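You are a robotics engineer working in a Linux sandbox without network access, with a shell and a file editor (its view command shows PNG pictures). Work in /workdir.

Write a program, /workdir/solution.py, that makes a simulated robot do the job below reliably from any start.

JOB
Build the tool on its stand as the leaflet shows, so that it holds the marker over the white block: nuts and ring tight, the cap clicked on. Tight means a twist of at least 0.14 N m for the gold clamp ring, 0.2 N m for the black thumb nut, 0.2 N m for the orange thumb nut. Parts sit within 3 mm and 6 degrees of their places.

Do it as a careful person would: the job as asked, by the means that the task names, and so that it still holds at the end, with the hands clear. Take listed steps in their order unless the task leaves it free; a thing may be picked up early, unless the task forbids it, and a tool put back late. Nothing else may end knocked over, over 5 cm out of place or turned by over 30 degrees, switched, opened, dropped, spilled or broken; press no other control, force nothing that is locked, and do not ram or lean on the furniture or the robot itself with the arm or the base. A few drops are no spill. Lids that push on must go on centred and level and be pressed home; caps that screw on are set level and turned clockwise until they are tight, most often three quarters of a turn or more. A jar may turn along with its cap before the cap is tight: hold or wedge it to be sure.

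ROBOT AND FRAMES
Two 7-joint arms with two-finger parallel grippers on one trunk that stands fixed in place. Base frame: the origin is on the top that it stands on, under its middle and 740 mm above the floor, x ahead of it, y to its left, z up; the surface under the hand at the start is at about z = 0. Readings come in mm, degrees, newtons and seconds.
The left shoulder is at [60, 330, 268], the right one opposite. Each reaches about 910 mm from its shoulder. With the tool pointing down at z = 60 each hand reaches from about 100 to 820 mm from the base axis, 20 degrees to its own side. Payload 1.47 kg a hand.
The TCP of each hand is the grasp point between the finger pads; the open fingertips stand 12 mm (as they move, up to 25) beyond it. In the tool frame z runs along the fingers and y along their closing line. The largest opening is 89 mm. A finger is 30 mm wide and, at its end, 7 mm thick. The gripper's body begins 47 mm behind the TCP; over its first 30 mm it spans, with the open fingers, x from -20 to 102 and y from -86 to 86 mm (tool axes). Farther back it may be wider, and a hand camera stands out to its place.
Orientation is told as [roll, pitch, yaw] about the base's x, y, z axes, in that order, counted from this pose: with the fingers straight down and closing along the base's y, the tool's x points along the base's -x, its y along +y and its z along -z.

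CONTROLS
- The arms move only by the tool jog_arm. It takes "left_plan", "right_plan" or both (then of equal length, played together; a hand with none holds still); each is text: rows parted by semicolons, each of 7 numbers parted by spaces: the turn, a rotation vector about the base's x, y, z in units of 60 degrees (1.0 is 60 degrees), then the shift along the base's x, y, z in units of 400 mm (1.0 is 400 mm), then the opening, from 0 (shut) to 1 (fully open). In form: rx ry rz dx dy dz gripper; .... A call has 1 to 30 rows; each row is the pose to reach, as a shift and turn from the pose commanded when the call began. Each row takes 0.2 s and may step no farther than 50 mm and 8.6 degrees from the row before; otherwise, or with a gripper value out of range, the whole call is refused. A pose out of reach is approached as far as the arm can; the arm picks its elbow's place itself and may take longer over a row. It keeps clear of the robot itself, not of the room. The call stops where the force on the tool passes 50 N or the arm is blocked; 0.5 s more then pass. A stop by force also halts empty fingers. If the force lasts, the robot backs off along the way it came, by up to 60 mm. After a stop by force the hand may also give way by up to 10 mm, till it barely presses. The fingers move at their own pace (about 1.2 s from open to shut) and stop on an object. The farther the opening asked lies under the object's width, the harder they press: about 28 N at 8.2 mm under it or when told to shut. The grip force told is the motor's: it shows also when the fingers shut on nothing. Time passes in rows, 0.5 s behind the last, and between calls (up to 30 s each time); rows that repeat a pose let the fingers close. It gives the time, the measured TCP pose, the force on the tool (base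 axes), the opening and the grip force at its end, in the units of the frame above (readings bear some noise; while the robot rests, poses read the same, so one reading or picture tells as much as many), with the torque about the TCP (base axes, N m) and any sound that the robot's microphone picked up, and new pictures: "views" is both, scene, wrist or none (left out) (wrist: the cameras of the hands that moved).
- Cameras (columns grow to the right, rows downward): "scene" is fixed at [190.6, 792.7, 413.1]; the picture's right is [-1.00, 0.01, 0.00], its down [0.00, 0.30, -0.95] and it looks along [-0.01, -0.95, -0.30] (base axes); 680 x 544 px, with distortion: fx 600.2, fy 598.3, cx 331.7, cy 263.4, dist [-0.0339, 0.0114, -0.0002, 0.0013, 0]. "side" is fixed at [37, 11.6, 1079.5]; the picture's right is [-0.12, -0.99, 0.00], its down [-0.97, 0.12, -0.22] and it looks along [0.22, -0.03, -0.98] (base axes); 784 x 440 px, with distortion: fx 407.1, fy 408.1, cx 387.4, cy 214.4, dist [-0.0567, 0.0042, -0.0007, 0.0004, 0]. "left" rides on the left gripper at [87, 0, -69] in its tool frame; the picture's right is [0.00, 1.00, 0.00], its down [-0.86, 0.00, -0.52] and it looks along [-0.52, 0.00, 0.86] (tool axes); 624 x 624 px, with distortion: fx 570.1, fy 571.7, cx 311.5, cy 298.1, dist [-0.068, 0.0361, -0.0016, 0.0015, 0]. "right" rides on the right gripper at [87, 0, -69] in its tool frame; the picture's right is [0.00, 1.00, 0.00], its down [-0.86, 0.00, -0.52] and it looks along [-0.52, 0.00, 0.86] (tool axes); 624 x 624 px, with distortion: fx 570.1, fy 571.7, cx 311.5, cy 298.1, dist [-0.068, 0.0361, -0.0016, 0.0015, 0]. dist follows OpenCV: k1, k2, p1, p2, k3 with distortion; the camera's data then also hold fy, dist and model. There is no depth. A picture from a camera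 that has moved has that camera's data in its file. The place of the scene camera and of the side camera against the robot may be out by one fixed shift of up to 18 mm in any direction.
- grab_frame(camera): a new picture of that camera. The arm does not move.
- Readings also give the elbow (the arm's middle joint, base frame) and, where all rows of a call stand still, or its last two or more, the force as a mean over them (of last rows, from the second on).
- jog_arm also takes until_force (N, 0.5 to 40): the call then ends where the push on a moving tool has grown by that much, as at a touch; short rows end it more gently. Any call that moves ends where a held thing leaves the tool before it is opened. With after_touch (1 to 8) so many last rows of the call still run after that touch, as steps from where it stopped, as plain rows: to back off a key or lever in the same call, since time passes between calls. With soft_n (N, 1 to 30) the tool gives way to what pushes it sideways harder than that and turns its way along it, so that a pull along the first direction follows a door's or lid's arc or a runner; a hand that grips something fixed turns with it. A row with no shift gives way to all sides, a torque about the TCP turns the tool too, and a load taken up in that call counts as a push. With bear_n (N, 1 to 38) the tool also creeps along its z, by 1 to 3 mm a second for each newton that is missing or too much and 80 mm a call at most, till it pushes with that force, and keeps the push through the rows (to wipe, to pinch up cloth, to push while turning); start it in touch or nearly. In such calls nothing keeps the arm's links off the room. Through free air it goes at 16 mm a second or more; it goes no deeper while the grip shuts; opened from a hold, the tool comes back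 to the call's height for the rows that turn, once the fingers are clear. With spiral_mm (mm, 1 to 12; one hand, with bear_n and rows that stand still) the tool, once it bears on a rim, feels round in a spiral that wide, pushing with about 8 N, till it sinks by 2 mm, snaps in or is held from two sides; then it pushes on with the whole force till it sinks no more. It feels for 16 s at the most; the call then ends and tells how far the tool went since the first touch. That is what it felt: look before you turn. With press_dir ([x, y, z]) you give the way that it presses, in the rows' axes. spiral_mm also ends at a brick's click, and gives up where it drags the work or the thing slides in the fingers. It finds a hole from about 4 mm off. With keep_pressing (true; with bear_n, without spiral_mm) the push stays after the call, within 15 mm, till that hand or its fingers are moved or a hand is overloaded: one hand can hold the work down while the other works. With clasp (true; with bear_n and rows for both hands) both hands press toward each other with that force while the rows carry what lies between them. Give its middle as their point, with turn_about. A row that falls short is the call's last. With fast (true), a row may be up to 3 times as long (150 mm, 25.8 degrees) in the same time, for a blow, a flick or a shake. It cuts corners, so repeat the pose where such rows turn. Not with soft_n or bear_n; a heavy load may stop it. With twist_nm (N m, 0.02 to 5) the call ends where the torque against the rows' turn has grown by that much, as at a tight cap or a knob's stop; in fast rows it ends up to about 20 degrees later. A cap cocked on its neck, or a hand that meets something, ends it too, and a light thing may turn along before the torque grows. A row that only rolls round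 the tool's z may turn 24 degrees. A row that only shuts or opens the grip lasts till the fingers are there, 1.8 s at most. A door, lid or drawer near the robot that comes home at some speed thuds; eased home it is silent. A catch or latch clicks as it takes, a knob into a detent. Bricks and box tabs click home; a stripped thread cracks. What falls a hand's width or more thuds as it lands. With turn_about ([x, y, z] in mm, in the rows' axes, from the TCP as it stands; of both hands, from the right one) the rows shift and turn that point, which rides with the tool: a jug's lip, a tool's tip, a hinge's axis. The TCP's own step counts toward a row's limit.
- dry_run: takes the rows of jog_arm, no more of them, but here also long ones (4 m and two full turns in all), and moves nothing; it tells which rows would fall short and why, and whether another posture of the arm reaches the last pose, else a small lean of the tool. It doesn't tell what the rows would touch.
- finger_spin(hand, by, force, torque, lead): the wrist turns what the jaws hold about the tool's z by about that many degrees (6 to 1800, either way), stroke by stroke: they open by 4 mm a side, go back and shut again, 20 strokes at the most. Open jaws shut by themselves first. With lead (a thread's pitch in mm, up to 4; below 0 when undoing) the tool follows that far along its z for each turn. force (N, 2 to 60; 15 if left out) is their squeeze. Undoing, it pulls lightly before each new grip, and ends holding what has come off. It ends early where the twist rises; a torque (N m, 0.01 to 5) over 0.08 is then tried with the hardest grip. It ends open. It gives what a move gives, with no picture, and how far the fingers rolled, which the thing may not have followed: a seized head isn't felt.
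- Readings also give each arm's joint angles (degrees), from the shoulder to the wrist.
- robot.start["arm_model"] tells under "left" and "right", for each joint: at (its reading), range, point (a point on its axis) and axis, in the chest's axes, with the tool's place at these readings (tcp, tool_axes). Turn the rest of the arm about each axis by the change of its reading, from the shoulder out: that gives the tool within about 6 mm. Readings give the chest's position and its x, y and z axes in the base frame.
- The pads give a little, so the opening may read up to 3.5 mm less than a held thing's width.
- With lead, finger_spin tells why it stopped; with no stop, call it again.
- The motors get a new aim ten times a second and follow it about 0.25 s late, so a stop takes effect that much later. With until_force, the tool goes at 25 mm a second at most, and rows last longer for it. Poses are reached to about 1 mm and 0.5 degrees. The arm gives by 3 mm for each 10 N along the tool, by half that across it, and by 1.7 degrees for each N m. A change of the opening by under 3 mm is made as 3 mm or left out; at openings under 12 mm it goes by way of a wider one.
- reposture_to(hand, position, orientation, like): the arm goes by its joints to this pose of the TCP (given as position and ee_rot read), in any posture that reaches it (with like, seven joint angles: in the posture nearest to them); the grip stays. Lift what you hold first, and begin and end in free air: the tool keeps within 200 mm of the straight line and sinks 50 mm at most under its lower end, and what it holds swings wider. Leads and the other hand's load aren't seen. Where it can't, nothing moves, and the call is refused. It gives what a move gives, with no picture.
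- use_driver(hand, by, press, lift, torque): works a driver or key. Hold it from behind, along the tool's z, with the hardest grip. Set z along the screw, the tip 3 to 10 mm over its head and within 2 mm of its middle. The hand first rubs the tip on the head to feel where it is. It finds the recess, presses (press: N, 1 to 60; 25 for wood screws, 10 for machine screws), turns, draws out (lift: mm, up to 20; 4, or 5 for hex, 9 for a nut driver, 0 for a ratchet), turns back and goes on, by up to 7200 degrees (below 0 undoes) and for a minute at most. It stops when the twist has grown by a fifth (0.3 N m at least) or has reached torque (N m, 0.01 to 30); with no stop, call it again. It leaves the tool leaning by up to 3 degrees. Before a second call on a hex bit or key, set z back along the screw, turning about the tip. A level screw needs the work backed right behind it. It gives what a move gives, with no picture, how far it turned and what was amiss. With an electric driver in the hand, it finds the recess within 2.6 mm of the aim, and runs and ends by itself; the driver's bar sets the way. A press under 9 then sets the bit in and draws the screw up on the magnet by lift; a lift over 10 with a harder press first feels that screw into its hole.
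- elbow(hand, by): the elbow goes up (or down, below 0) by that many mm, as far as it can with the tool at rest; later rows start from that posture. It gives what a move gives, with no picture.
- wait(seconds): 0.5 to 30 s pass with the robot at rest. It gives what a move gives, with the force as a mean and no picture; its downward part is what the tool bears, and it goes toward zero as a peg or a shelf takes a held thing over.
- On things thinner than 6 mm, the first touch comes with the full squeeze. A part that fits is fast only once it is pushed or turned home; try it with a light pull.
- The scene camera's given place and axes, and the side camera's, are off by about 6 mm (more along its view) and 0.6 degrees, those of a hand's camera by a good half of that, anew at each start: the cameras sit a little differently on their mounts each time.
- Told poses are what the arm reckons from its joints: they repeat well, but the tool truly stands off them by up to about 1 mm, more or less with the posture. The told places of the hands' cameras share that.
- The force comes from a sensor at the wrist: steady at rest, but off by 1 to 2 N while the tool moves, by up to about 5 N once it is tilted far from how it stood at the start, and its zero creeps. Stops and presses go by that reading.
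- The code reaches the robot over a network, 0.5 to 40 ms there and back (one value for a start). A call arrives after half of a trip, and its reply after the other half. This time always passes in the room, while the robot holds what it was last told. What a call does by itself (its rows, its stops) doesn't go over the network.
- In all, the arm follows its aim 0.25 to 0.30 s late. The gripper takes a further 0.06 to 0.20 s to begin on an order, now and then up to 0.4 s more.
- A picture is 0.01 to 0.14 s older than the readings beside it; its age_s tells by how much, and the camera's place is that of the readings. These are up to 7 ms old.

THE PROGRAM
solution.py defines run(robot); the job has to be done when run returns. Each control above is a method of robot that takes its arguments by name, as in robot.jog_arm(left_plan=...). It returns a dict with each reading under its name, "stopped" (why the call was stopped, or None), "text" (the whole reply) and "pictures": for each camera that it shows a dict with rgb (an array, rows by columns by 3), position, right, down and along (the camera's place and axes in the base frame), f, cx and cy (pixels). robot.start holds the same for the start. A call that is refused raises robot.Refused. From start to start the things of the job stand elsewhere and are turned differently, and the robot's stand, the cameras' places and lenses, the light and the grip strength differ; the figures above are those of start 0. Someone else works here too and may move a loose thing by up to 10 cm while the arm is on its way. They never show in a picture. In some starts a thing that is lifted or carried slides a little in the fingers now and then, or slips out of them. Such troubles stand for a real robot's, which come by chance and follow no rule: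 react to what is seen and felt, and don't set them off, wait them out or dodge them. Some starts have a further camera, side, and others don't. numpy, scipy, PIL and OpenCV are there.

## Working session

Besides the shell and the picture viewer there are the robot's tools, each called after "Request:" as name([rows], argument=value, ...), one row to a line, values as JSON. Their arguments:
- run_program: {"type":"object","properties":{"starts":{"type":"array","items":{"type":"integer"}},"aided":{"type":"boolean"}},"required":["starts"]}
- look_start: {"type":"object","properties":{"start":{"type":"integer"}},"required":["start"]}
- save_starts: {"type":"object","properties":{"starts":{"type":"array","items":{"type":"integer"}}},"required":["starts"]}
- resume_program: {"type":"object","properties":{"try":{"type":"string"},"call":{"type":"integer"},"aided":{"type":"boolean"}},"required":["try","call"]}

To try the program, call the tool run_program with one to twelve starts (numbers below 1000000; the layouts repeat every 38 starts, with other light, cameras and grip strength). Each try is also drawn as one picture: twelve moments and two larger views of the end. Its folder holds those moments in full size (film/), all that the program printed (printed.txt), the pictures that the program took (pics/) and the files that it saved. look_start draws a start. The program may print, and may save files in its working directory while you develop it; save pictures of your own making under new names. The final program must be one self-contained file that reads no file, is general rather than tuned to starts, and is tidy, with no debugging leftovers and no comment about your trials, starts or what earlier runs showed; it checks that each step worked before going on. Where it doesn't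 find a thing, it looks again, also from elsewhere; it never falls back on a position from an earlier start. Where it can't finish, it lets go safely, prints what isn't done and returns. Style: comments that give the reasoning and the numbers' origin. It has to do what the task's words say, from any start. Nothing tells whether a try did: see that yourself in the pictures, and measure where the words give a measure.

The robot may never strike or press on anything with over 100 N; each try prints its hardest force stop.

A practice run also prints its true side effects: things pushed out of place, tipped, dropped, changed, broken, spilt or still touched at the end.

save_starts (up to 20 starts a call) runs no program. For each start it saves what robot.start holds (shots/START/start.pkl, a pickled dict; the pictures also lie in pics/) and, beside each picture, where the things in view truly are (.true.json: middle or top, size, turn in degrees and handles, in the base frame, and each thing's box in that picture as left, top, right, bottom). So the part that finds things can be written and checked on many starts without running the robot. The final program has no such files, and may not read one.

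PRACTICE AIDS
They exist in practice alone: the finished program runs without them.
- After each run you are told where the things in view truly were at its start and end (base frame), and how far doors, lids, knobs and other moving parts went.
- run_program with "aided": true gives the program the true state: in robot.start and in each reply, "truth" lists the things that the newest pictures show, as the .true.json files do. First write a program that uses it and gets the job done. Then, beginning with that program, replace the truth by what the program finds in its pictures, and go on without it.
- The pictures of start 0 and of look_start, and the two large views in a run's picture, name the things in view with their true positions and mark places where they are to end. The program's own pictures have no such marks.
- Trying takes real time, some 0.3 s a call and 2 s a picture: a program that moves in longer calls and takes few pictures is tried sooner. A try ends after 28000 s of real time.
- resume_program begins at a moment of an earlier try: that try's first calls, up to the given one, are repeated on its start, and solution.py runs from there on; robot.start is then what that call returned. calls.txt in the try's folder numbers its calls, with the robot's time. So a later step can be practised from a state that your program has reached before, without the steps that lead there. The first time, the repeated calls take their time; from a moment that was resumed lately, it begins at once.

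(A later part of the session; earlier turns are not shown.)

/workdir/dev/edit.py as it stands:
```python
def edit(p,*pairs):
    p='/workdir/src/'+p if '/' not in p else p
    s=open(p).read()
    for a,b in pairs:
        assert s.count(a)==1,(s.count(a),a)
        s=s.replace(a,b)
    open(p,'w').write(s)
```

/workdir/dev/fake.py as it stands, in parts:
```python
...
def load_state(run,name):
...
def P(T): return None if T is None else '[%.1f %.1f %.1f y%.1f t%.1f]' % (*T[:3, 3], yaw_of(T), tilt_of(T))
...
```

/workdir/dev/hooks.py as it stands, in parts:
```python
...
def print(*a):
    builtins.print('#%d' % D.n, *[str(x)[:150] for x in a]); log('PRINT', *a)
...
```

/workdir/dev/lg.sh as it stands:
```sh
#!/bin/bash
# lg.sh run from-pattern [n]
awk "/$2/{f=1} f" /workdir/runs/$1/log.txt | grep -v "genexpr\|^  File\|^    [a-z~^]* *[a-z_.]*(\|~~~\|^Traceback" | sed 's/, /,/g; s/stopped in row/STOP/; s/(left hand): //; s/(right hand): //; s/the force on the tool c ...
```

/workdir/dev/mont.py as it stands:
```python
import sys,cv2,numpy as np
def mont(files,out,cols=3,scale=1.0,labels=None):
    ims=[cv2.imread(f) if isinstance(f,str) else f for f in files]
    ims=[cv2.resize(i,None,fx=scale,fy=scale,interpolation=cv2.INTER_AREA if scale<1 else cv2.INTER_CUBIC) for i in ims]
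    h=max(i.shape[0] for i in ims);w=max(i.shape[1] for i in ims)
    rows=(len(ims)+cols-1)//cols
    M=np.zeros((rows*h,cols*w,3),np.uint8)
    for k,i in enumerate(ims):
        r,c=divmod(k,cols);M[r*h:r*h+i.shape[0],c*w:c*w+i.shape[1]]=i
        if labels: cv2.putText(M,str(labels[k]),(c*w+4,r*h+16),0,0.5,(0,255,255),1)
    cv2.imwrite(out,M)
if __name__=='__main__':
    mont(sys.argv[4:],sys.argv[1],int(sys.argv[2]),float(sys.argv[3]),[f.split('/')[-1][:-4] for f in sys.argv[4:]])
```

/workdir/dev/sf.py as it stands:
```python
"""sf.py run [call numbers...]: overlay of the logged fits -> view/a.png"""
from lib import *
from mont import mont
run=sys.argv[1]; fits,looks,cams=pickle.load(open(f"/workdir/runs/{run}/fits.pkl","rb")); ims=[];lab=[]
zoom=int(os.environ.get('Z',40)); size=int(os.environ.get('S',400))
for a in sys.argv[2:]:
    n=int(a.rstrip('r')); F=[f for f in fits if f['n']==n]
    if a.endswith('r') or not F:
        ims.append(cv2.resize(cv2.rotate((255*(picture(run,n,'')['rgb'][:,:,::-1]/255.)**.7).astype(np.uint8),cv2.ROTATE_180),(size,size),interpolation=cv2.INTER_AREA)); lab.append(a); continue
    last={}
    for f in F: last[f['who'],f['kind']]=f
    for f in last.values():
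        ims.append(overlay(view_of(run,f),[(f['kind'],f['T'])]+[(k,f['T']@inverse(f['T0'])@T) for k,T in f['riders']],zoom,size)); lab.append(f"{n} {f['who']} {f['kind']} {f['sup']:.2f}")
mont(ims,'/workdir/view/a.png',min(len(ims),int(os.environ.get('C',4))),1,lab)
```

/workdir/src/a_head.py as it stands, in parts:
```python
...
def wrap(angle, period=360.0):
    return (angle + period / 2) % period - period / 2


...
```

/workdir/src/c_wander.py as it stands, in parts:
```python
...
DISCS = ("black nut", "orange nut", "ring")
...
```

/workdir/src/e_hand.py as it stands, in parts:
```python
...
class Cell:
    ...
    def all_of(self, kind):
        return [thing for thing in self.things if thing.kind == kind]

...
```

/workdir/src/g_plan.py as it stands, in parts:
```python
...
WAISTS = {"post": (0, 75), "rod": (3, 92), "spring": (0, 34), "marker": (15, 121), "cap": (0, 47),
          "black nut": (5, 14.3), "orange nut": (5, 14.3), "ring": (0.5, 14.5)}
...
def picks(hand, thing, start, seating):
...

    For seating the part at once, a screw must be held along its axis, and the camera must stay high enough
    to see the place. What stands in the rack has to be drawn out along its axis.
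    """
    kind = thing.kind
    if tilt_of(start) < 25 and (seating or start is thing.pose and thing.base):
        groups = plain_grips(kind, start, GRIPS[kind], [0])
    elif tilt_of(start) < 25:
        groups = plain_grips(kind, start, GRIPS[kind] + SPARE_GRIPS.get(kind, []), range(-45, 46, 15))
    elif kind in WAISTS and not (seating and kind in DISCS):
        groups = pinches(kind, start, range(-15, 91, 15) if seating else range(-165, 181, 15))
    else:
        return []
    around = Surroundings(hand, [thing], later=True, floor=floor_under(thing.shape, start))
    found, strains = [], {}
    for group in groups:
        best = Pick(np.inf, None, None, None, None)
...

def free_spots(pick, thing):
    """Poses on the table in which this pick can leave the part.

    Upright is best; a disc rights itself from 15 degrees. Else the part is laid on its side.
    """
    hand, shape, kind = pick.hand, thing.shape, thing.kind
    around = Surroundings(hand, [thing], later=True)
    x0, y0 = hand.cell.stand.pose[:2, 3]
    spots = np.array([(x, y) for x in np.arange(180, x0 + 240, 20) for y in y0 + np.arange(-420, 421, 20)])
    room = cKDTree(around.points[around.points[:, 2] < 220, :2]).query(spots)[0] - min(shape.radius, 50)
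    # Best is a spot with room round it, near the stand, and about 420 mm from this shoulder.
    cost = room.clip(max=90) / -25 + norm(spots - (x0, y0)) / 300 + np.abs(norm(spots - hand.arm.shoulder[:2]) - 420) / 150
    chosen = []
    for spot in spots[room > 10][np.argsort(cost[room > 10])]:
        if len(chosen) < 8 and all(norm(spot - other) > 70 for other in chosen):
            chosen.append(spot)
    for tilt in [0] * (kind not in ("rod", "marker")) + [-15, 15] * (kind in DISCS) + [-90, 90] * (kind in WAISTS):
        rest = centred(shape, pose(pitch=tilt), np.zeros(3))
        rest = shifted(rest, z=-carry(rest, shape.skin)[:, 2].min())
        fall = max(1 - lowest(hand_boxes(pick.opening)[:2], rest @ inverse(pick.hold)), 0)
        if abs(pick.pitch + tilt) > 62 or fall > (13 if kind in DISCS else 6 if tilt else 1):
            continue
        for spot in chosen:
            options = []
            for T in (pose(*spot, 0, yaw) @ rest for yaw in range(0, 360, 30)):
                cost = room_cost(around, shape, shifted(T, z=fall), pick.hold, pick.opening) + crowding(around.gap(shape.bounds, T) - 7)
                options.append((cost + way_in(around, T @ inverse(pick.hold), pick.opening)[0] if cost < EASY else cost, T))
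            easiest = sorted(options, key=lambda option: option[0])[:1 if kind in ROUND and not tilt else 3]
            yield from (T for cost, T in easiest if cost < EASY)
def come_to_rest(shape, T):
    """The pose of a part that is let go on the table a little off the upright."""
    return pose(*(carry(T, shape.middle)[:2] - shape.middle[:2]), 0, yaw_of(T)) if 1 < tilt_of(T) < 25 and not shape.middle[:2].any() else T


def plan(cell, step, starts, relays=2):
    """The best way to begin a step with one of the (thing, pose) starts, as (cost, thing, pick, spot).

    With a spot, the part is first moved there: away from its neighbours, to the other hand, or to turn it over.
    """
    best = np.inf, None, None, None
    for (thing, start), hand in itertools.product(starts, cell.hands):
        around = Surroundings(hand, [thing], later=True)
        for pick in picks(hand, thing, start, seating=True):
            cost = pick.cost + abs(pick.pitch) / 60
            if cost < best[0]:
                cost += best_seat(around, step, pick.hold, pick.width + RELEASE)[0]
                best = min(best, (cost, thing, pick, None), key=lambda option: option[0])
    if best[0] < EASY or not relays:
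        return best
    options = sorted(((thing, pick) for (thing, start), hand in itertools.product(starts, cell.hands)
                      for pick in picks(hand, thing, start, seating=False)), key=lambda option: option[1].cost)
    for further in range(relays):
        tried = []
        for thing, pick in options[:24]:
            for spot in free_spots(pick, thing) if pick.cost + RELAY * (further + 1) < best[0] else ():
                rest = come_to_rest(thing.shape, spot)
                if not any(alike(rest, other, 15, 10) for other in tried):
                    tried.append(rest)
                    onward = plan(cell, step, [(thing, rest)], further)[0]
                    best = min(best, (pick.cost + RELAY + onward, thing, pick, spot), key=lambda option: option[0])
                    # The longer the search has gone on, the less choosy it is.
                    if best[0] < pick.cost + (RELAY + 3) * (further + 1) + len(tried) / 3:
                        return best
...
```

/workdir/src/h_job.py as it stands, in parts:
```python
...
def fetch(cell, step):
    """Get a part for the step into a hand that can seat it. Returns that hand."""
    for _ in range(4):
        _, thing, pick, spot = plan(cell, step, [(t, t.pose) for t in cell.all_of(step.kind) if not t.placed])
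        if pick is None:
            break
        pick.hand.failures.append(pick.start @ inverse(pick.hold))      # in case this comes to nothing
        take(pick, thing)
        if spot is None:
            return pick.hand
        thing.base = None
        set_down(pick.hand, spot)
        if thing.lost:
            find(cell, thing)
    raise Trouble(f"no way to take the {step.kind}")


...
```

```bash
cd /workdir; python - <<'E'
import sys; sys.path.insert(0,'dev')
from edit import edit
edit('g_plan.py',
('range(-45, 46, 15))','(-40, -30, -15, 0, 15, 30, 45))'),
('''    Upright is best; a disc rights itself from 15 degrees. Else the part is laid on its side.
''','''    Upright is best; a disc rights itself from 15 degrees. Else the part is laid on its side, or stays upside down.
'''),
('''[-90, 90] * (kind in WAISTS):
''','''[-90, 90, 180][:(kind in WAISTS) * 2 + (kind in DISCS)]:
'''),
('if abs(pick.pitch + tilt) > 62 or','if abs(wrap(pick.pitch + tilt)) > 62 or'),
('def plan(cell, step, starts, relays=2):','def plan(cell, step, starts, relays=3):'))
edit('h_job.py',('''    for _ in range(4):
        _, thing, pick, spot = plan(''','''    for _ in range(5):
        _, thing, pick, spot = plan('''))
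E
cat > dev/t35.py <<'E'
from fake import *
import time
for run,name in (('041_start35','end'),('041_start34','6'),('041_start29','end')):
    cell,steps=load_state(run,name); step=steps[6 if name=='end' else int(name)]; t=time.time()
    for k in range(5):
        t=time.time()
        cost,thing,pick,spot=plan(cell,step,[(t,t.pose) for t in cell.all_of('black nut') if not t.placed])
        print(run,name,'%.0fs'%(time.time()-t),cost,*(() if pick is None else (pick.hand.side,pick.pitch,pick.cost,pick.opening,P(thing.pose),P(spot))))
        if spot is None: break
        thing.pose=come_to_rest(thing.shape,spot)
E
python dev/t35.py; sed -n 55,85p runs/041_start34/log.txt | grep -v "#"
```

```text
Still running in the background as job /tmp/bash_jobs.1000/eeb1b7cd275f (pid 11090).
```

```bash
cat /tmp/bash_jobs.1000/eeb1b7cd275f/stdout; kill -- -$(cat /tmp/bash_jobs.1000/eeb1b7cd275f/pid)
```

```text
(no output)
```

```bash
cd /workdir; python - <<'E'
import sys; sys.path.insert(0,'dev')
from edit import edit
edit('g_plan.py',
('''def free_spots(pick, thing):
    """Poses on the table in which this pick can leave the part.

    Upright is best; a disc rights itself from 15 degrees. Else the part is laid on its side, or stays upside down.
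    """
''','''def rests_of(kind):
    """The tilts at which a part can be put down. Upright is best; a disc rights itself from 15 degrees."""
    return [0] * (kind not in ("rod", "marker")) + [-15, 15] * (kind in DISCS) + [-90, 90] * (kind in WAISTS)


def free_spots(pick, thing, tilts):
    """Poses on the table in which this pick can leave the part."""
'''),
('''    for tilt in [0] * (kind not in ("rod", "marker")) + [-15, 15] * (kind in DISCS) + [-90, 90, 180][:(kind in WAISTS) * 2 + (kind in DISCS)]:
''','''    for tilt in tilts:
'''),
('def plan(cell, step, starts, relays=3):','def plan(cell, step, starts, relays=2):'),
('for spot in free_spots(pick, thing) if pick.cost','for spot in free_spots(pick, thing, rests_of(step.kind)) if pick.cost'),
('''                        return best
    return best
''','''                        return best
    if best[2] is None and relays > 1:      # a disc that lies upside down in a tight spot is first brought into the open
        return next(((np.inf, thing, pick, spot) for thing, pick in options for spot in free_spots(pick, thing, [180])), best)
    return best
'''))
E
timeout 500 python dev/t35.py; sed -n 55,85p runs/041_start34/log.txt | grep -v "#"
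```

```text
041_start35 end 3s inf left 180 1.6378749435715327 41.8 [628.9 360.1 14.3 y22.0 t180.0] [480.0 335.9 14.3 y-0.0 t180.0]
041_start35 end 24s 13.601032786942916 right 150 2.5155215831130002 41.8 [480.0 335.9 14.3 y-0.0 t180.0] [400.0 -391.3 12.9 y-90.0 t90.0]
041_start35 end 7s 7.085511203829916 left 60 1.8415977676257176 41.8 [400.0 -391.3 12.9 y-90.0 t90.0] [480.0 335.9 0.0 y120.0 t0.0]
041_start35 end 1s 1.243913436204198 left 0 1.6359336782951107e-07 41.8 [480.0 335.9 0.0 y120.0 t0.0] None
041_start34 6 14s 16.384734467310263 left -30 9.387430706856298 34.8 [205.4 229.4 0.0 y1.7 t0.0] [180.0 -125.8 0.0 y150.0 t0.0]
041_start34 6 1s 2.997303760453965 right 0 1.743826000897525 41.8 [180.0 -125.8 0.0 y150.0 t0.0] None
041_start29 end 11s 33.407932171375286 right -40 28.113952625348364 41.8 [131.4 305.9 0.0 y165.5 t0.0] [400.0 -265.3 0.0 y-150.0 t0.0]
041_start29 end 1s 1.2939795460269272 left 0 2.2839104344979774e-08 41.8 [400.0 -265.3 0.0 y-150.0 t0.0] None
    search easel 150 [(1.0, [4.0, 80.5]), (1.0, [4.0, 80.5]), (1.0, [4.0, 80.5]), (1.0, [4.0, 80.5])]
    search easel 150 []
    search easel 150 [(1.0, [2.7, 88.4]), (1.0, [2.7, 88.4]), (1.0, [2.7, 88.4]), (1.0, [2.7, 88.4]), (0.88, [2.5, 98.8]), (0.88, [2.5, 98.8]), (0.88, [2.5, 98.8])]
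    search easel 150 []
    search easel 150 []
    search easel 150 []
    search easel 150 []
    search easel 150 []
    search easel 150 []
    search easel 150 []
    search easel 150 [(0.98, [5.6, 86.5]), (0.98, [5.6, 86.4]), (0.97, [5.5, 89.8])]
trunk [0.0 0.0 0.0 y0.0 t0.0] 
stand [289.8 135.1 0.0 y-90.1 t0.0] 
corner [602.8 -334.9 0.0 y0.0 t0.0] 
corner [602.8 602.1 0.0 y0.0 t0.0] 
easel [513.6 265.1 -0.0 y2.6 t0.0] 
rack [402.9 -180.5 0.0 y-83.0 t0.0] 
orange nut [416.7 479.1 -0.0 y-3.9 t0.0] 
black nut [153.2 175.3 0.0 y-1.9 t0.0] 
black nut [205.4 229.4 0.0 y1.7 t0.0] 
carriage [440.0 105.9 0.0 y-18.0 t0.0] 
post [406.6 230.1 0.0 y7.5 t0.0] 
post [304.4 544.2 0.0 y40.5 t0.0] 
mount [289.9 -77.8 -0.0 y36.0 t0.0] 
body [152.7 502.6 -0.0 y99.1 t0.0] 
block [197.3 -217.2 -0.0 y139.3 t0.0] 
plate [128.2 101.7 -0.0 y-74.6 t0.0] 
ring [309.9 -249.0 0.0 y2.9 t0.0] 
walls [289.8 135.1 0.0 y0.0 t0.0] 
rod [391.2 -86.2 4.0 y-83.0 t0.0] 
rod [396.1 -125.9 4.0 y-83.0 t0.0] 
```

```bash
cd /workdir; cat runs/041_start33/printed.txt | head; W=210 dev/lg.sh 041_start33 "STEP 0" 140 | grep -v "^    fit\|^    search" | sed -n 28,125p | sed 's/ M \[[^]]*\]//; s/ q [-0-9,]*//'
```

```text
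#46 the mount is not where it was
#55 found mount [218.1 -266.2 0.0 y44.8 t0.0]
#143 the mount does not go in
#242 the post slipped out of the fingers
#249 found post [369.4 63.6 0.0 y-126.4 t0.0]
#280 the post slipped out of the fingers
#289 found post [422.8 312.5 12.4 y-116.4 t90.0]
#731 the carriage does not go in
#1031 built
  #59 t157/289 jog r 4  [225.4,-262.6,59.7] [0.0,-14.9,-150.8] F [-0.2,-0.3,0.3] w 72.0 0.1 head pan,tilt: [-3.2,62.1]
  #60 look right
  #61 t158/291 jog r 2  [225.4,-262.5,59.7] [0.0,-14.8,-150.8] F [-0.2,-0.4,0.3] w 72.0 0.1 head pan,tilt: [-3.2,62.1]
  #62 t160/292 jog r 8 {'until_force': 8} [217.9,-266.3,28.5] [0.0,-14.9,-150.8] F [-0.1,-0.6,0.2] w 72.0 0.1 head pan,tilt: [-3.2,62.1]
  #63 t162/293 jog r 2  [218.0,-266.4,28.7] [0.0,-14.8,-150.7] F [0.1,-0.7,0.4] w 56.1 24.6 head pan,tilt: [-3.2,62.1]
  #64 look right
  #65 t164/295 jog r 6  [244.4,-251.6,140.5] [0.0,-14.8,-150.8] F [-0.2,-0.5,-1.1] w 56.1 24.6 head pan,tilt: [-3.2,62.1]
 > set_down
  #66 t166/296 rep r 1  [397.6,-39.3,217.2] [1.1,-14.3,-113.7] F [-0.4,-0.7,-0.9] w 56.1 24.4 head pan,tilt: [-3.2,62.1]
  #67 t167/298 rep r 1  [371.8,223.6,139.0] [0.1,-14.6,-75.2] F [-0.1,-0.6,-1.1] w 56.1 24.7 head pan,tilt: [-3.2,62.1]
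  #68 look right
  #69 t169/300 jog r 3  [376.8,204.8,73.6] [0.1,-14.6,-74.7] F [-0.2,-0.5,-0.9] w 56.1 24.4 head pan,tilt: [-3.2,62.1]
  #70 t171/301 jog r 10 {'until_force': 6} [379.8,195.7,34.8] [0.1,-14.6,-74.7] F [-0.1,-0.2,-0.7] w 56.1 24.6 head pan,tilt: [-3.2,62.1]
  #71 t174/304 jog r 12 {'until_force': 3} [380.4,195.7,28.7] [0.1,-14.6,-74.7] F [-0.2,-0.6,0.9] w 56.1 24.9 head pan,tilt: [-3.2,62.1] STOP 11 force
  #72 t175/304 jog r 2  [380.3,195.7,28.7] [0.1,-14.6,-74.7] F [-0.2,-0.4,0.3] w 72.0 0.1 head pan,tilt: [-3.2,62.1]
  #73 t177/305 jog r 6  [371.7,223.7,140.3] [0.1,-14.5,-74.7] F [-0.2,-0.4,0.2] w 72.0 0.0 head pan,tilt: [-3.2,62.1]
  PLAN mount cost 1.0 (1.5s) right pick 0.0 pitch 0 graze False open 72 thing [380.5 195.4 0.0 y120.0 t0.0] spot None
  #74 t181/309 rep r 1  [381.0,195.3,139.5] [0.2,0.1,179.8] F [0.0,-0.3,0.4] w 72.0 0.1 head pan,tilt: [-3.2,62.1]
  #75 look right
  #76 t183/311 jog r 4  [381.3,194.8,57.0] [-0.2,0.0,-179.6] F [0.1,-0.4,0.3] w 72.0 0.1 head pan,tilt: [-3.2,62.1]
  #77 look right
  #78 t184/313 jog r 2  [381.3,194.8,57.3] [-0.2,0.0,-179.6] F [0.0,-0.4,0.6] w 72.0 0.0 head pan,tilt: [-3.2,62.1]
  #79 t186/314 jog r 9 {'until_force': 8} [381.5,196.1,24.2] [-0.2,0.0,-179.6] F [0.1,-0.2,0.2] w 72.0 0.0 head pan,tilt: [-3.2,62.1]
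  #80 t188/315 jog r 2  [381.5,195.8,24.0] [-0.1,0.0,-179.6] F [-0.2,-0.3,0.4] w 55.5 25.2 head pan,tilt: [-3.2,62.1]
  #81 look right
  #82 t190/318 jog r 6  [381.0,195.4,139.6] [-0.2,0.0,-179.6] F [0.0,-0.3,-0.7] w 55.5 24.6 head pan,tilt: [-3.2,62.1]
 > install mount
  #83 t192/320 rep r 1  [369.3,17.0,178.5] [-0.1,-0.2,165.1] F [-0.1,-0.3,-1.0] w 55.5 24.3 head pan,tilt: [-3.2,62.1]
  #84 t194/322 rep r 1  [290.0,-149.8,138.1] [-0.2,0.1,150.0] F [-0.3,-0.3,-0.9] w 55.5 24.5 head pan,tilt: [-3.2,62.1]
  #85 t195/323 jog r 3  [290.4,-149.2,81.9] [-0.2,0.1,150.1] F [-0.4,-0.2,-0.8] w 55.5 24.7 head pan,tilt: [-3.2,62.1]
  #86 look right
 > lower mount
  #87 t197/326 jog r 2  [290.7,-150.0,51.9] [-0.2,0.1,150.1] F [-0.2,-0.3,-0.9] w 55.5 24.9 head pan,tilt: [-3.2,62.1]
  #88 t198/328 jog r 12 {'until_force': 6} [291.3,-150.3,42.2] [-0.1,0.1,150.1] F [-0.2,-1.0,0.7] w 55.5 24.6 head pan,tilt: [-3.2,62.1] STOP 6 force
  #89 look right
  #90 t200/330 jog r 2  [290.9,-149.3,45.1] [-0.2,0.1,150.1] F [0.0,-0.1,-0.8] w 55.5 24.5 head pan,tilt: [-3.2,62.1]
  #91 t201/331 jog r 11 {'until_force': 6} [291.8,-148.8,43.3] [-0.2,0.1,150.1] F [0.0,-0.3,0.3] w 55.5 25.1 head pan,tilt: [-3.2,62.1] STOP 5 force
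  #92 look right
  #93 t202/333 jog r 2  [290.5,-149.2,46.3] [0.1,-0.3,149.6] F [0.0,-0.2,-1.2] w 55.5 24.9 head pan,tilt: [-3.2,62.1]
  #94 t204/335 jog r 11 {'until_force': 6} [290.5,-149.1,43.2] [0.1,-0.3,149.6] F [-0.3,-0.2,0.6] w 55.5 25.1 head pan,tilt: [-3.2,62.1] STOP 5 force
  #95 look right
  #96 t205/336 jog r 2  [289.3,-148.9,45.8] [-0.1,0.1,150.1] F [0.1,0.0,-0.7] w 55.5 25.1 head pan,tilt: [-3.2,62.1]
  #97 t206/337 jog r 11 {'until_force': 6} [289.8,-148.7,43.2] [-0.1,0.1,150.1] F [-0.2,-0.4,0.6] w 55.5 24.4 head pan,tilt: [-3.2,62.1] STOP 4 force
  #98 look right
  #99 t207/339 jog r 2  [288.2,-149.8,46.0] [-0.1,0.1,150.1] F [-0.1,-0.2,-0.7] w 55.5 24.8 head pan,tilt: [-3.2,62.1]
  #100 t209/340 jog r 11 {'until_force': 6} [288.6,-149.4,43.1] [-0.2,0.1,150.1] F [-0.4,-0.3,0.5] w 55.5 24.5 head pan,tilt: [-3.2,62.1] STOP 5 force
  #101 look right
  #102 t210/342 jog r 2  [288.5,-151.6,45.7] [-0.1,0.1,150.1] F [-0.3,-0.1,-1.1] w 55.5 24.7 head pan,tilt: [-3.2,62.1]
  #103 t211/343 jog r 11 {'until_force': 6} [288.9,-151.3,43.1] [-0.1,0.1,150.1] F [-0.2,-0.1,-0.6] w 55.5 24.9 head pan,tilt: [-3.2,62.1] STOP 4 force
  #104 look right
  #105 t212/345 jog r 2  [291.0,-151.6,45.8] [0.1,-0.3,149.6] F [0.1,-0.2,-0.9] w 55.5 24.1 head pan,tilt: [-3.2,62.1]
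  #106 t214/347 jog r 11 {'until_force': 6} [291.3,-151.0,41.4] [0.1,-0.3,149.6] F [-0.1,0.6,-0.6] w 55.5 24.3 head pan,tilt: [-3.2,62.1] STOP 6 force
  #107 look right
  #108 t215/349 jog r 2  [293.1,-151.1,45.2] [-0.1,0.1,150.1] F [0.0,-0.4,-1.0] w 55.5 24.6 head pan,tilt: [-3.2,62.1]
  #109 t216/350 jog r 10 {'until_force': 6} [293.5,-150.7,43.1] [-0.2,0.1,150.1] F [-0.1,-0.7,0.1] w 55.5 24.7 head pan,tilt: [-3.2,62.1] STOP 4 force
  #110 look right
  #111 t217/352 jog r 2  [292.4,-148.6,45.7] [-0.1,0.1,150.1] F [0.1,-0.3,-0.9] w 55.5 24.9 head pan,tilt: [-3.2,62.1]
  #112 t218/353 jog r 11 {'until_force': 6} [293.0,-148.2,43.2] [-0.1,0.1,150.1] F [-0.3,-0.6,0.3] w 55.5 24.2 head pan,tilt: [-3.2,62.1] STOP 4 force
  #113 look right
  #114 t220/355 jog r 2  [290.6,-147.2,45.9] [-0.1,0.1,150.1] F [0.0,-0.3,-0.9] w 55.5 24.8 head pan,tilt: [-3.2,62.1]
  #115 t221/356 jog r 11 {'until_force': 6} [291.4,-147.4,43.0] [-0.1,0.1,150.1] F [-0.3,-0.5,0.7] w 55.5 25.0 head pan,tilt: [-3.2,62.1] STOP 5 force
  #116 look right
  #117 t222/357 jog r 2  [289.8,-147.8,45.9] [-0.5,-0.1,150.1] F [-0.1,0.0,-1.0] w 55.5 24.4 head pan,tilt: [-3.2,62.1]
  #118 t224/359 jog r 11 {'until_force': 6} [290.5,-147.1,43.3] [-0.6,-0.1,150.1] F [0.1,0.0,0.4] w 55.5 24.3 head pan,tilt: [-3.2,62.1] STOP 5 force
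  #119 look right
  #120 t225/361 jog r 2  [287.9,-147.2,45.9] [0.1,-0.3,149.6] F [0.0,-0.3,-0.9] w 55.5 25.1 head pan,tilt: [-3.2,62.1]
  #121 t226/362 jog r 12 {'until_force': 6} [288.4,-146.8,43.2] [0.1,-0.3,149.6] F [-0.1,-0.4,0.4] w 55.5 24.7 head pan,tilt: [-3.2,62.1] STOP 5 force
  #122 look right
  #123 t227/364 jog r 2  [287.1,-149.1,45.5] [0.1,-0.3,150.1] F [0.0,-0.3,-1.1] w 55.5 24.4 head pan,tilt: [-3.2,62.1]
  #124 t229/365 jog r 11 {'until_force': 6} [287.5,-148.7,43.2] [0.1,-0.3,150.1] F [-0.3,-0.4,0.5] w 55.5 24.8 head pan,tilt: [-3.2,62.1] STOP 5 force
  #125 look right
  #126 t230/367 jog r 2  [287.4,-150.7,45.8] [-0.4,-0.5,150.1] F [0.0,-0.3,-0.6] w 55.5 25.0 head pan,tilt: [-3.2,62.1]
  #127 t231/368 jog r 11 {'until_force': 6} [287.8,-150.5,43.1] [-0.4,-0.5,150.1] F [0.2,-0.2,0.5] w 55.5 25.2 head pan,tilt: [-3.2,62.1] STOP 4 force
  #128 look right
  #129 t232/370 jog r 2  [287.0,-152.0,45.9] [0.2,-0.3,150.2] F [-0.1,-0.2,-1.0] w 55.5 25.3 head pan,tilt: [-3.2,62.1]
  #130 t234/371 jog r 11 {'until_force': 6} [288.0,-151.9,43.0] [0.2,-0.3,150.2] F [-0.4,-0.3,0.6] w 55.5 24.0 head pan,tilt: [-3.2,62.1] STOP 5 force
  #131 look right
  #132 t235/373 jog r 2  [288.8,-153.1,45.7] [-0.5,-0.1,150.2] F [0.0,-0.3,-1.0] w 55.5 24.2 head pan,tilt: [-3.2,62.1]
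  #133 t236/374 jog r 11 {'until_force': 6} [289.2,-152.6,42.9] [-0.5,-0.1,150.2] F [-0.1,-0.6,0.4] w 55.5 24.3 head pan,tilt: [-3.2,62.1] STOP 4 force
  #134 look right
  #135 t238/376 jog r 2  [290.0,-154.1,45.8] [-0.3,-0.6,150.1] F [-0.2,-0.5,-1.1] w 55.5 24.5 head pan,tilt: [-3.2,62.1]
  #136 t239/378 jog r 11 {'until_force': 6} [290.3,-153.9,43.0] [-0.3,-0.5,150.2] F [-0.1,-0.3,0.7] w 55.5 24.8 head pan,tilt: [-3.2,62.1] STOP 5 force
```

```bash
cd /workdir; awk '/#74 /{f=1} /#90 /{f=0} f' runs/041_start33/log.txt | grep "fit\|look\|search"; echo; awk '/#142 /{f=1} /STEP 1 /{f=0} f' runs/041_start33/log.txt | sed 's/ M \[[^]]*\]//; s/ q [-0-9,]*//; s/head pan.*//; s/, /,/g' | cut -c1-170; S=420 C=3 Z=30 python dev/sf.py 041_start33 75 77 81 86 86r 89
```

```text
  #75 look right
    fit relocate mount sup 0.88 d [ 0.71 -0.03 -0.  ] [-0.   -0.    0.24]
  #77 look right
    fit relocate mount sup 0.58 d [-0.23  0.05 -0.  ] [-0.   -0.    0.21]
    search mount 30 [(0.58, [-0.2, 0.1])]
  #81 look right
    fit take mount sup 0.34 d [ 0.46 -0.   -0.  ] [ 0.    0.   -0.11]
    fit take mount sup 0.44 d [0.57 0.26 0.1 ] [-0.33  0.86 -0.56]
  #86 look right
    fit <genexpr> mount sup 0.45 d [-0.    0.01 -0.05] [-0.  0.  0.]
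    fit <genexpr> mount sup 0.19 d [-0.   -0.    0.32] [-0.  0.  0.]
    fit <genexpr> mount sup 0.14 d [-0.01 -0.    0.65] [-0. -0.  0.]
    fit measure_hold mount sup 0.47 d [-0.41  0.05  0.11] [-0.02  0.19 -0.13]
    fit measure_work stand sup 0.74 d [-0.48  0.2  -0.  ] [ 0.   -0.    0.03]
  #89 look right
    fit <genexpr> mount sup 0.47 d [-0.01  0.    0.01] [-0. -0. -0.]
    fit <genexpr> mount sup 0.19 d [-0.   -0.    0.44] [ 0.  0. -0.]
    fit <genexpr> mount sup 0.17 d [-0.01 -0.    0.72] [ 0.  0. -0.]
    fit measure_hold mount sup 0.49 d [-0.22 -0.02  0.06] [-0.03  0.08  0.09]

  #142 t244/385 jog r 11 {'until_force': 6} [293.2,-151.8,42.9] [-0.3,-0.6,149.7] F [0.1,-0.6,0.3] w 55.5 24.6 
  #143 look right
    fit <genexpr> mount sup 0.47 d [-0.  0.  0.] [ 0.  0. -0.]
    fit <genexpr> mount sup 0.20 d [-0.01 -0.    0.6 ] [-0.  0.  0.]
    fit <genexpr> mount sup 0.17 d [-0.01 -0.    0.51] [-0.  0. -0.]
    fit measure_hold mount sup 0.50 d [-0.34 -0.03  0.15] [ 0.2  -0.15  0.14]
PRINT the mount does not go in
 > recover
  #144 t245/387 jog r 3  [292.2,-152.6,82.3] [-0.3,-0.6,149.6] F [0.0,-0.6,-1.2] w 55.5 25.5 
 > set_down
  #145 t247/388 jog r 3  [291.6,-152.9,138.1] [-0.3,-0.6,149.6] F [0.0,-0.3,-1.0] w 55.5 23.9 
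  #146 t249/390 rep r 1  [373.2,13.1,179.2] [0.0,0.2,165.0] F [-0.1,-0.4,-0.7] w 55.5 24.9 
  #147 t250/392 rep r 1  [382.9,195.0,139.0] [0.0,-0.2,-179.6] F [0.0,-0.5,-0.9] w 55.5 24.0 
  #148 look right
    fit <genexpr> mount sup 0.48 d [-0.    0.    0.03] [-0.  0. -0.]
    fit <genexpr> mount sup 0.18 d [-0.   -0.01  0.16] [-0. -0. -0.]
    fit <genexpr> mount sup 0.27 d [-0.    0.    1.35] [-0. -0. -0.]
    fit measure_hold mount sup 0.50 d [-0.26 -0.09  0.2 ] [-0.02 -0.54  0.42]
  #149 t252/395 jog r 3  [382.3,195.6,71.1] [-0.1,-0.4,-179.6] F [0.0,-0.3,-1.1] w 55.5 24.3 
  #150 t255/397 jog r 10 {'until_force': 6} [382.3,195.3,30.6] [-0.1,-0.4,-179.6] F [0.3,-0.4,-0.8] w 55.5 24.2 
  #151 t258/399 jog r 12 {'until_force': 3} [382.3,195.6,23.8] [-0.1,-0.3,-179.6] F [0.2,0.0,0.3] w 55.5 24.4 
  #152 t259/400 jog r 2  [382.4,195.6,23.8] [-0.1,-0.3,-179.6] F [0.0,-0.5,0.3] w 72.0 0.0 
  #153 t261/400 jog r 6  [383.2,195.1,139.6] [-0.2,-0.3,-179.6] F [0.4,-0.3,0.2] w 72.0 0.0 
  PLAN mount cost 1.0 (2.0s) right pick 0.0 pitch 0 graze False open 72 thing [381.3 195.6 -0.0 y120.5 t0.0] spot None
  #154 t264/406 rep r 1  [381.6,195.4,139.9] [0.0,0.0,-149.4] F [0.3,-0.5,0.2] w 72.0 0.0 
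  #155 look right
    fit relocate mount sup 0.87 d [ 0.24  0.15 -0.  ] [-0.   -0.   -0.56]
  #156 t265/407 jog r 4  [381.3,196.2,57.2] [0.0,-0.2,-150.1] F [-0.1,-0.4,0.1] w 72.0 0.1 
  #157 look right
    fit relocate mount sup 0.71 d [ 0.16  0.32 -0.  ] [-0.   -0.    0.41]
  #158 t266/409 jog r 2  [382.2,196.1,57.3] [0.0,-0.1,-149.6] F [-0.2,-0.4,0.1] w 72.0 0.0 
  #159 t268/410 jog r 9 {'until_force': 8} [381.9,195.9,24.3] [0.0,-0.1,-149.6] F [0.1,-0.5,0.6] w 72.0 0.1 
  #160 t270/412 jog r 2  [381.9,196.0,24.5] [0.0,-0.1,-149.6] F [0.0,-0.5,0.4] w 56.1 25.0 
  #161 look right
    fit take mount sup 0.39 d [ 0.42  0.17 -0.  ] [-0.    0.    0.07]
    fit take mount sup 0.43 d [0.1  0.1  0.21] [ 0.13  1.14 -0.06]
  #162 t272/415 jog r 6  [381.8,196.1,139.9] [0.0,-0.1,-149.6] F [-0.1,-0.5,-1.1] w 56.1 24.9 
 > install mount
  #163 t274/418 rep r 1  [369.7,18.2,179.0] [0.4,0.0,-164.7] F [-0.1,-0.4,-0.8] w 56.1 24.1 
  #164 t276/419 rep r 1  [289.4,-149.6,138.9] [0.0,-0.2,-179.7] F [0.0,-0.7,-1.1] w 56.1 24.7 
  #165 t278/422 jog r 3  [289.5,-149.3,82.3] [0.0,-0.2,-179.6] F [0.0,-0.4,-0.8] w 56.1 24.5 
  #166 look right
    fit <genexpr> mount sup 0.45 d [-0.01  0.01 -0.38] [-0.  0. -0.]
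    fit <genexpr> mount sup 0.22 d [-0.   -0.01  0.9 ] [0. 0. 0.]
    fit <genexpr> mount sup 0.30 d [-0.   -0.    0.86] [-0. -0.  0.]
    fit measure_hold mount sup 0.58 d [-0.62 -0.03  0.21] [-0.08 -0.76  0.19]
    fit measure_work stand sup 0.76 d [ 0.18  0.25 -0.  ] [ 0.   -0.   -0.09]
 > lower mount
  #167 t279/424 jog r 2  [289.8,-149.7,53.6] [-0.2,0.9,-179.6] F [-0.1,-0.6,-0.8] w 56.1 24.4 
  #168 t281/426 jog r 12 {'until_force': 6} [290.5,-149.5,42.7] [-0.1,0.9,-179.6] F [-0.4,-0.8,0.5] w 56.1 25.0 
  #169 look right
    fit <genexpr> mount sup 0.65 d [-0.01  0.   -0.28] [0. 0. 0.]
    fit <genexpr> mount sup 0.23 d [-0.    0.    0.14] [0. 0. 0.]
    fit <genexpr> mount sup 0.32 d [0.  0.  0.9] [ 0. -0.  0.]
    fit measure_hold mount sup 0.66 d [-0.18 -0.02  0.09] [ 0.04 -0.2   0.04]
  #170 t282/429 jog r 2  [291.5,-148.7,45.4] [-0.1,0.4,179.9] F [0.0,-0.5,-0.9] w 56.1 24.5 
  #171 t283/430 jog r 10 {'until_force': 6} [292.5,-148.9,43.8] [-0.1,0.4,179.9] F [0.3,-0.6,0.5] w 56.1 24.5 
  #172 look right
    fit <genexpr> mount sup 0.59 d [-0.    0.01  0.01] [-0.    0.01  0.  ]
    fit <genexpr> mount sup 0.21 d [-0.    0.    0.37] [-0.  0.  0.]
    fit <genexpr> mount sup 0.33 d [0.   0.   1.02] [-0. -0.  0.]
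    fit measure_hold mount sup 0.65 d [-0.11 -0.02  0.09] [ 0.01 -0.59  0.07]
  #173 t284/432 jog r 2  [291.0,-149.1,46.6] [0.0,1.3,-179.6] F [0.1,-0.6,-0.9] w 56.1 24.2 
  #174 t286/434 jog r 11 {'until_force': 6} [291.2,-148.2,43.9] [0.0,1.3,-179.6] F [-0.1,-0.4,0.3] w 56.1 24.6 
  #175 look right
    fit <genexpr> mount sup 0.63 d [0.   0.   0.18] [-0. -0.  0.]
    fit <genexpr> mount sup 0.23 d [ 0.   -0.    0.38] [ 0.  0. -0.]
    fit <genexpr> mount sup 0.33 d [0.  0.  0.7] [-0. -0. -0.]
    fit measure_hold mount sup 0.66 d [0.11 0.   0.12] [-0.04 -0.78  0.02]
  #176 t287/436 jog r 2  [289.6,-148.5,47.0] [-0.1,1.3,-179.6] F [0.0,-0.7,-0.7] w 56.1 24.8 
  #177 t288/437 jog r 11 {'until_force': 6} [289.9,-148.3,43.8] [0.0,1.3,-179.6] F [0.0,-0.5,0.7] w 56.1 24.4 
  #178 look right
    fit <genexpr> mount sup 0.64 d [0.   0.   0.03] [-0.  0.  0.]
    fit <genexpr> mount sup 0.26 d [ 0.   -0.    0.63] [-0.  0.  0.]
    fit <genexpr> mount sup 0.35 d [0.   0.   0.45] [-0. -0. -0.]
    fit measure_hold mount sup 0.69 d [0.11 0.01 0.12] [-0.06 -0.77  0.02]
  #179 t289/439 jog r 2  [288.2,-149.3,46.4] [0.0,1.3,-179.6] F [0.0,-0.4,-1.0] w 56.1 25.1 
  #180 t291/440 jog r 11 {'until_force': 6} [288.5,-149.2,43.7] [-0.1,1.3,-179.6] F [0.3,-0.2,0.3] w 56.1 24.9 
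  #181 look right
    fit <genexpr> mount sup 0.61 d [ 0.    0.01 -0.02] [-0.  0.  0.]
    fit <genexpr> mount sup 0.23 d [ 0.   -0.    0.13] [-0.  0.  0.]
    fit <genexpr> mount sup 0.30 d [0.   0.01 0.59] [-0. -0. -0.]
    fit measure_hold mount sup 0.67 d [0.09 0.01 0.12] [-0.06 -0.72  0.03]
  #182 t292/442 jog r 2  [289.0,-151.7,46.4] [0.0,1.8,-179.6] F [0.0,-0.3,-0.8] w 56.1 24.2 
  #183 t295/445 jog r 11 {'until_force': 6} [289.8,-150.3,37.1] [-0.1,2.0,-179.6] F [0.2,0.7,0.9] w 56.1 24.2 
  #184 t296/445 jog r 2  [288.9,-151.2,36.9] [-0.1,2.0,-179.6] F [0.0,-0.4,0.4] w 63.3 0.0 
  #185 t297/446 jog r 4  [288.7,-151.8,102.2] [-0.2,2.0,-179.6] F [0.0,-0.3,0.2] w 63.3 0.1 
 > check mount
  #186 look right
    fit measure_work stand sup 0.74 d [-0.02 -1.   -0.  ] [ 0.01 -0.    0.1 ]
    fit sits mount sup 0.88 d [-0.45 -0.04 -0.82] [ 0.06 -0.14  0.15]
```

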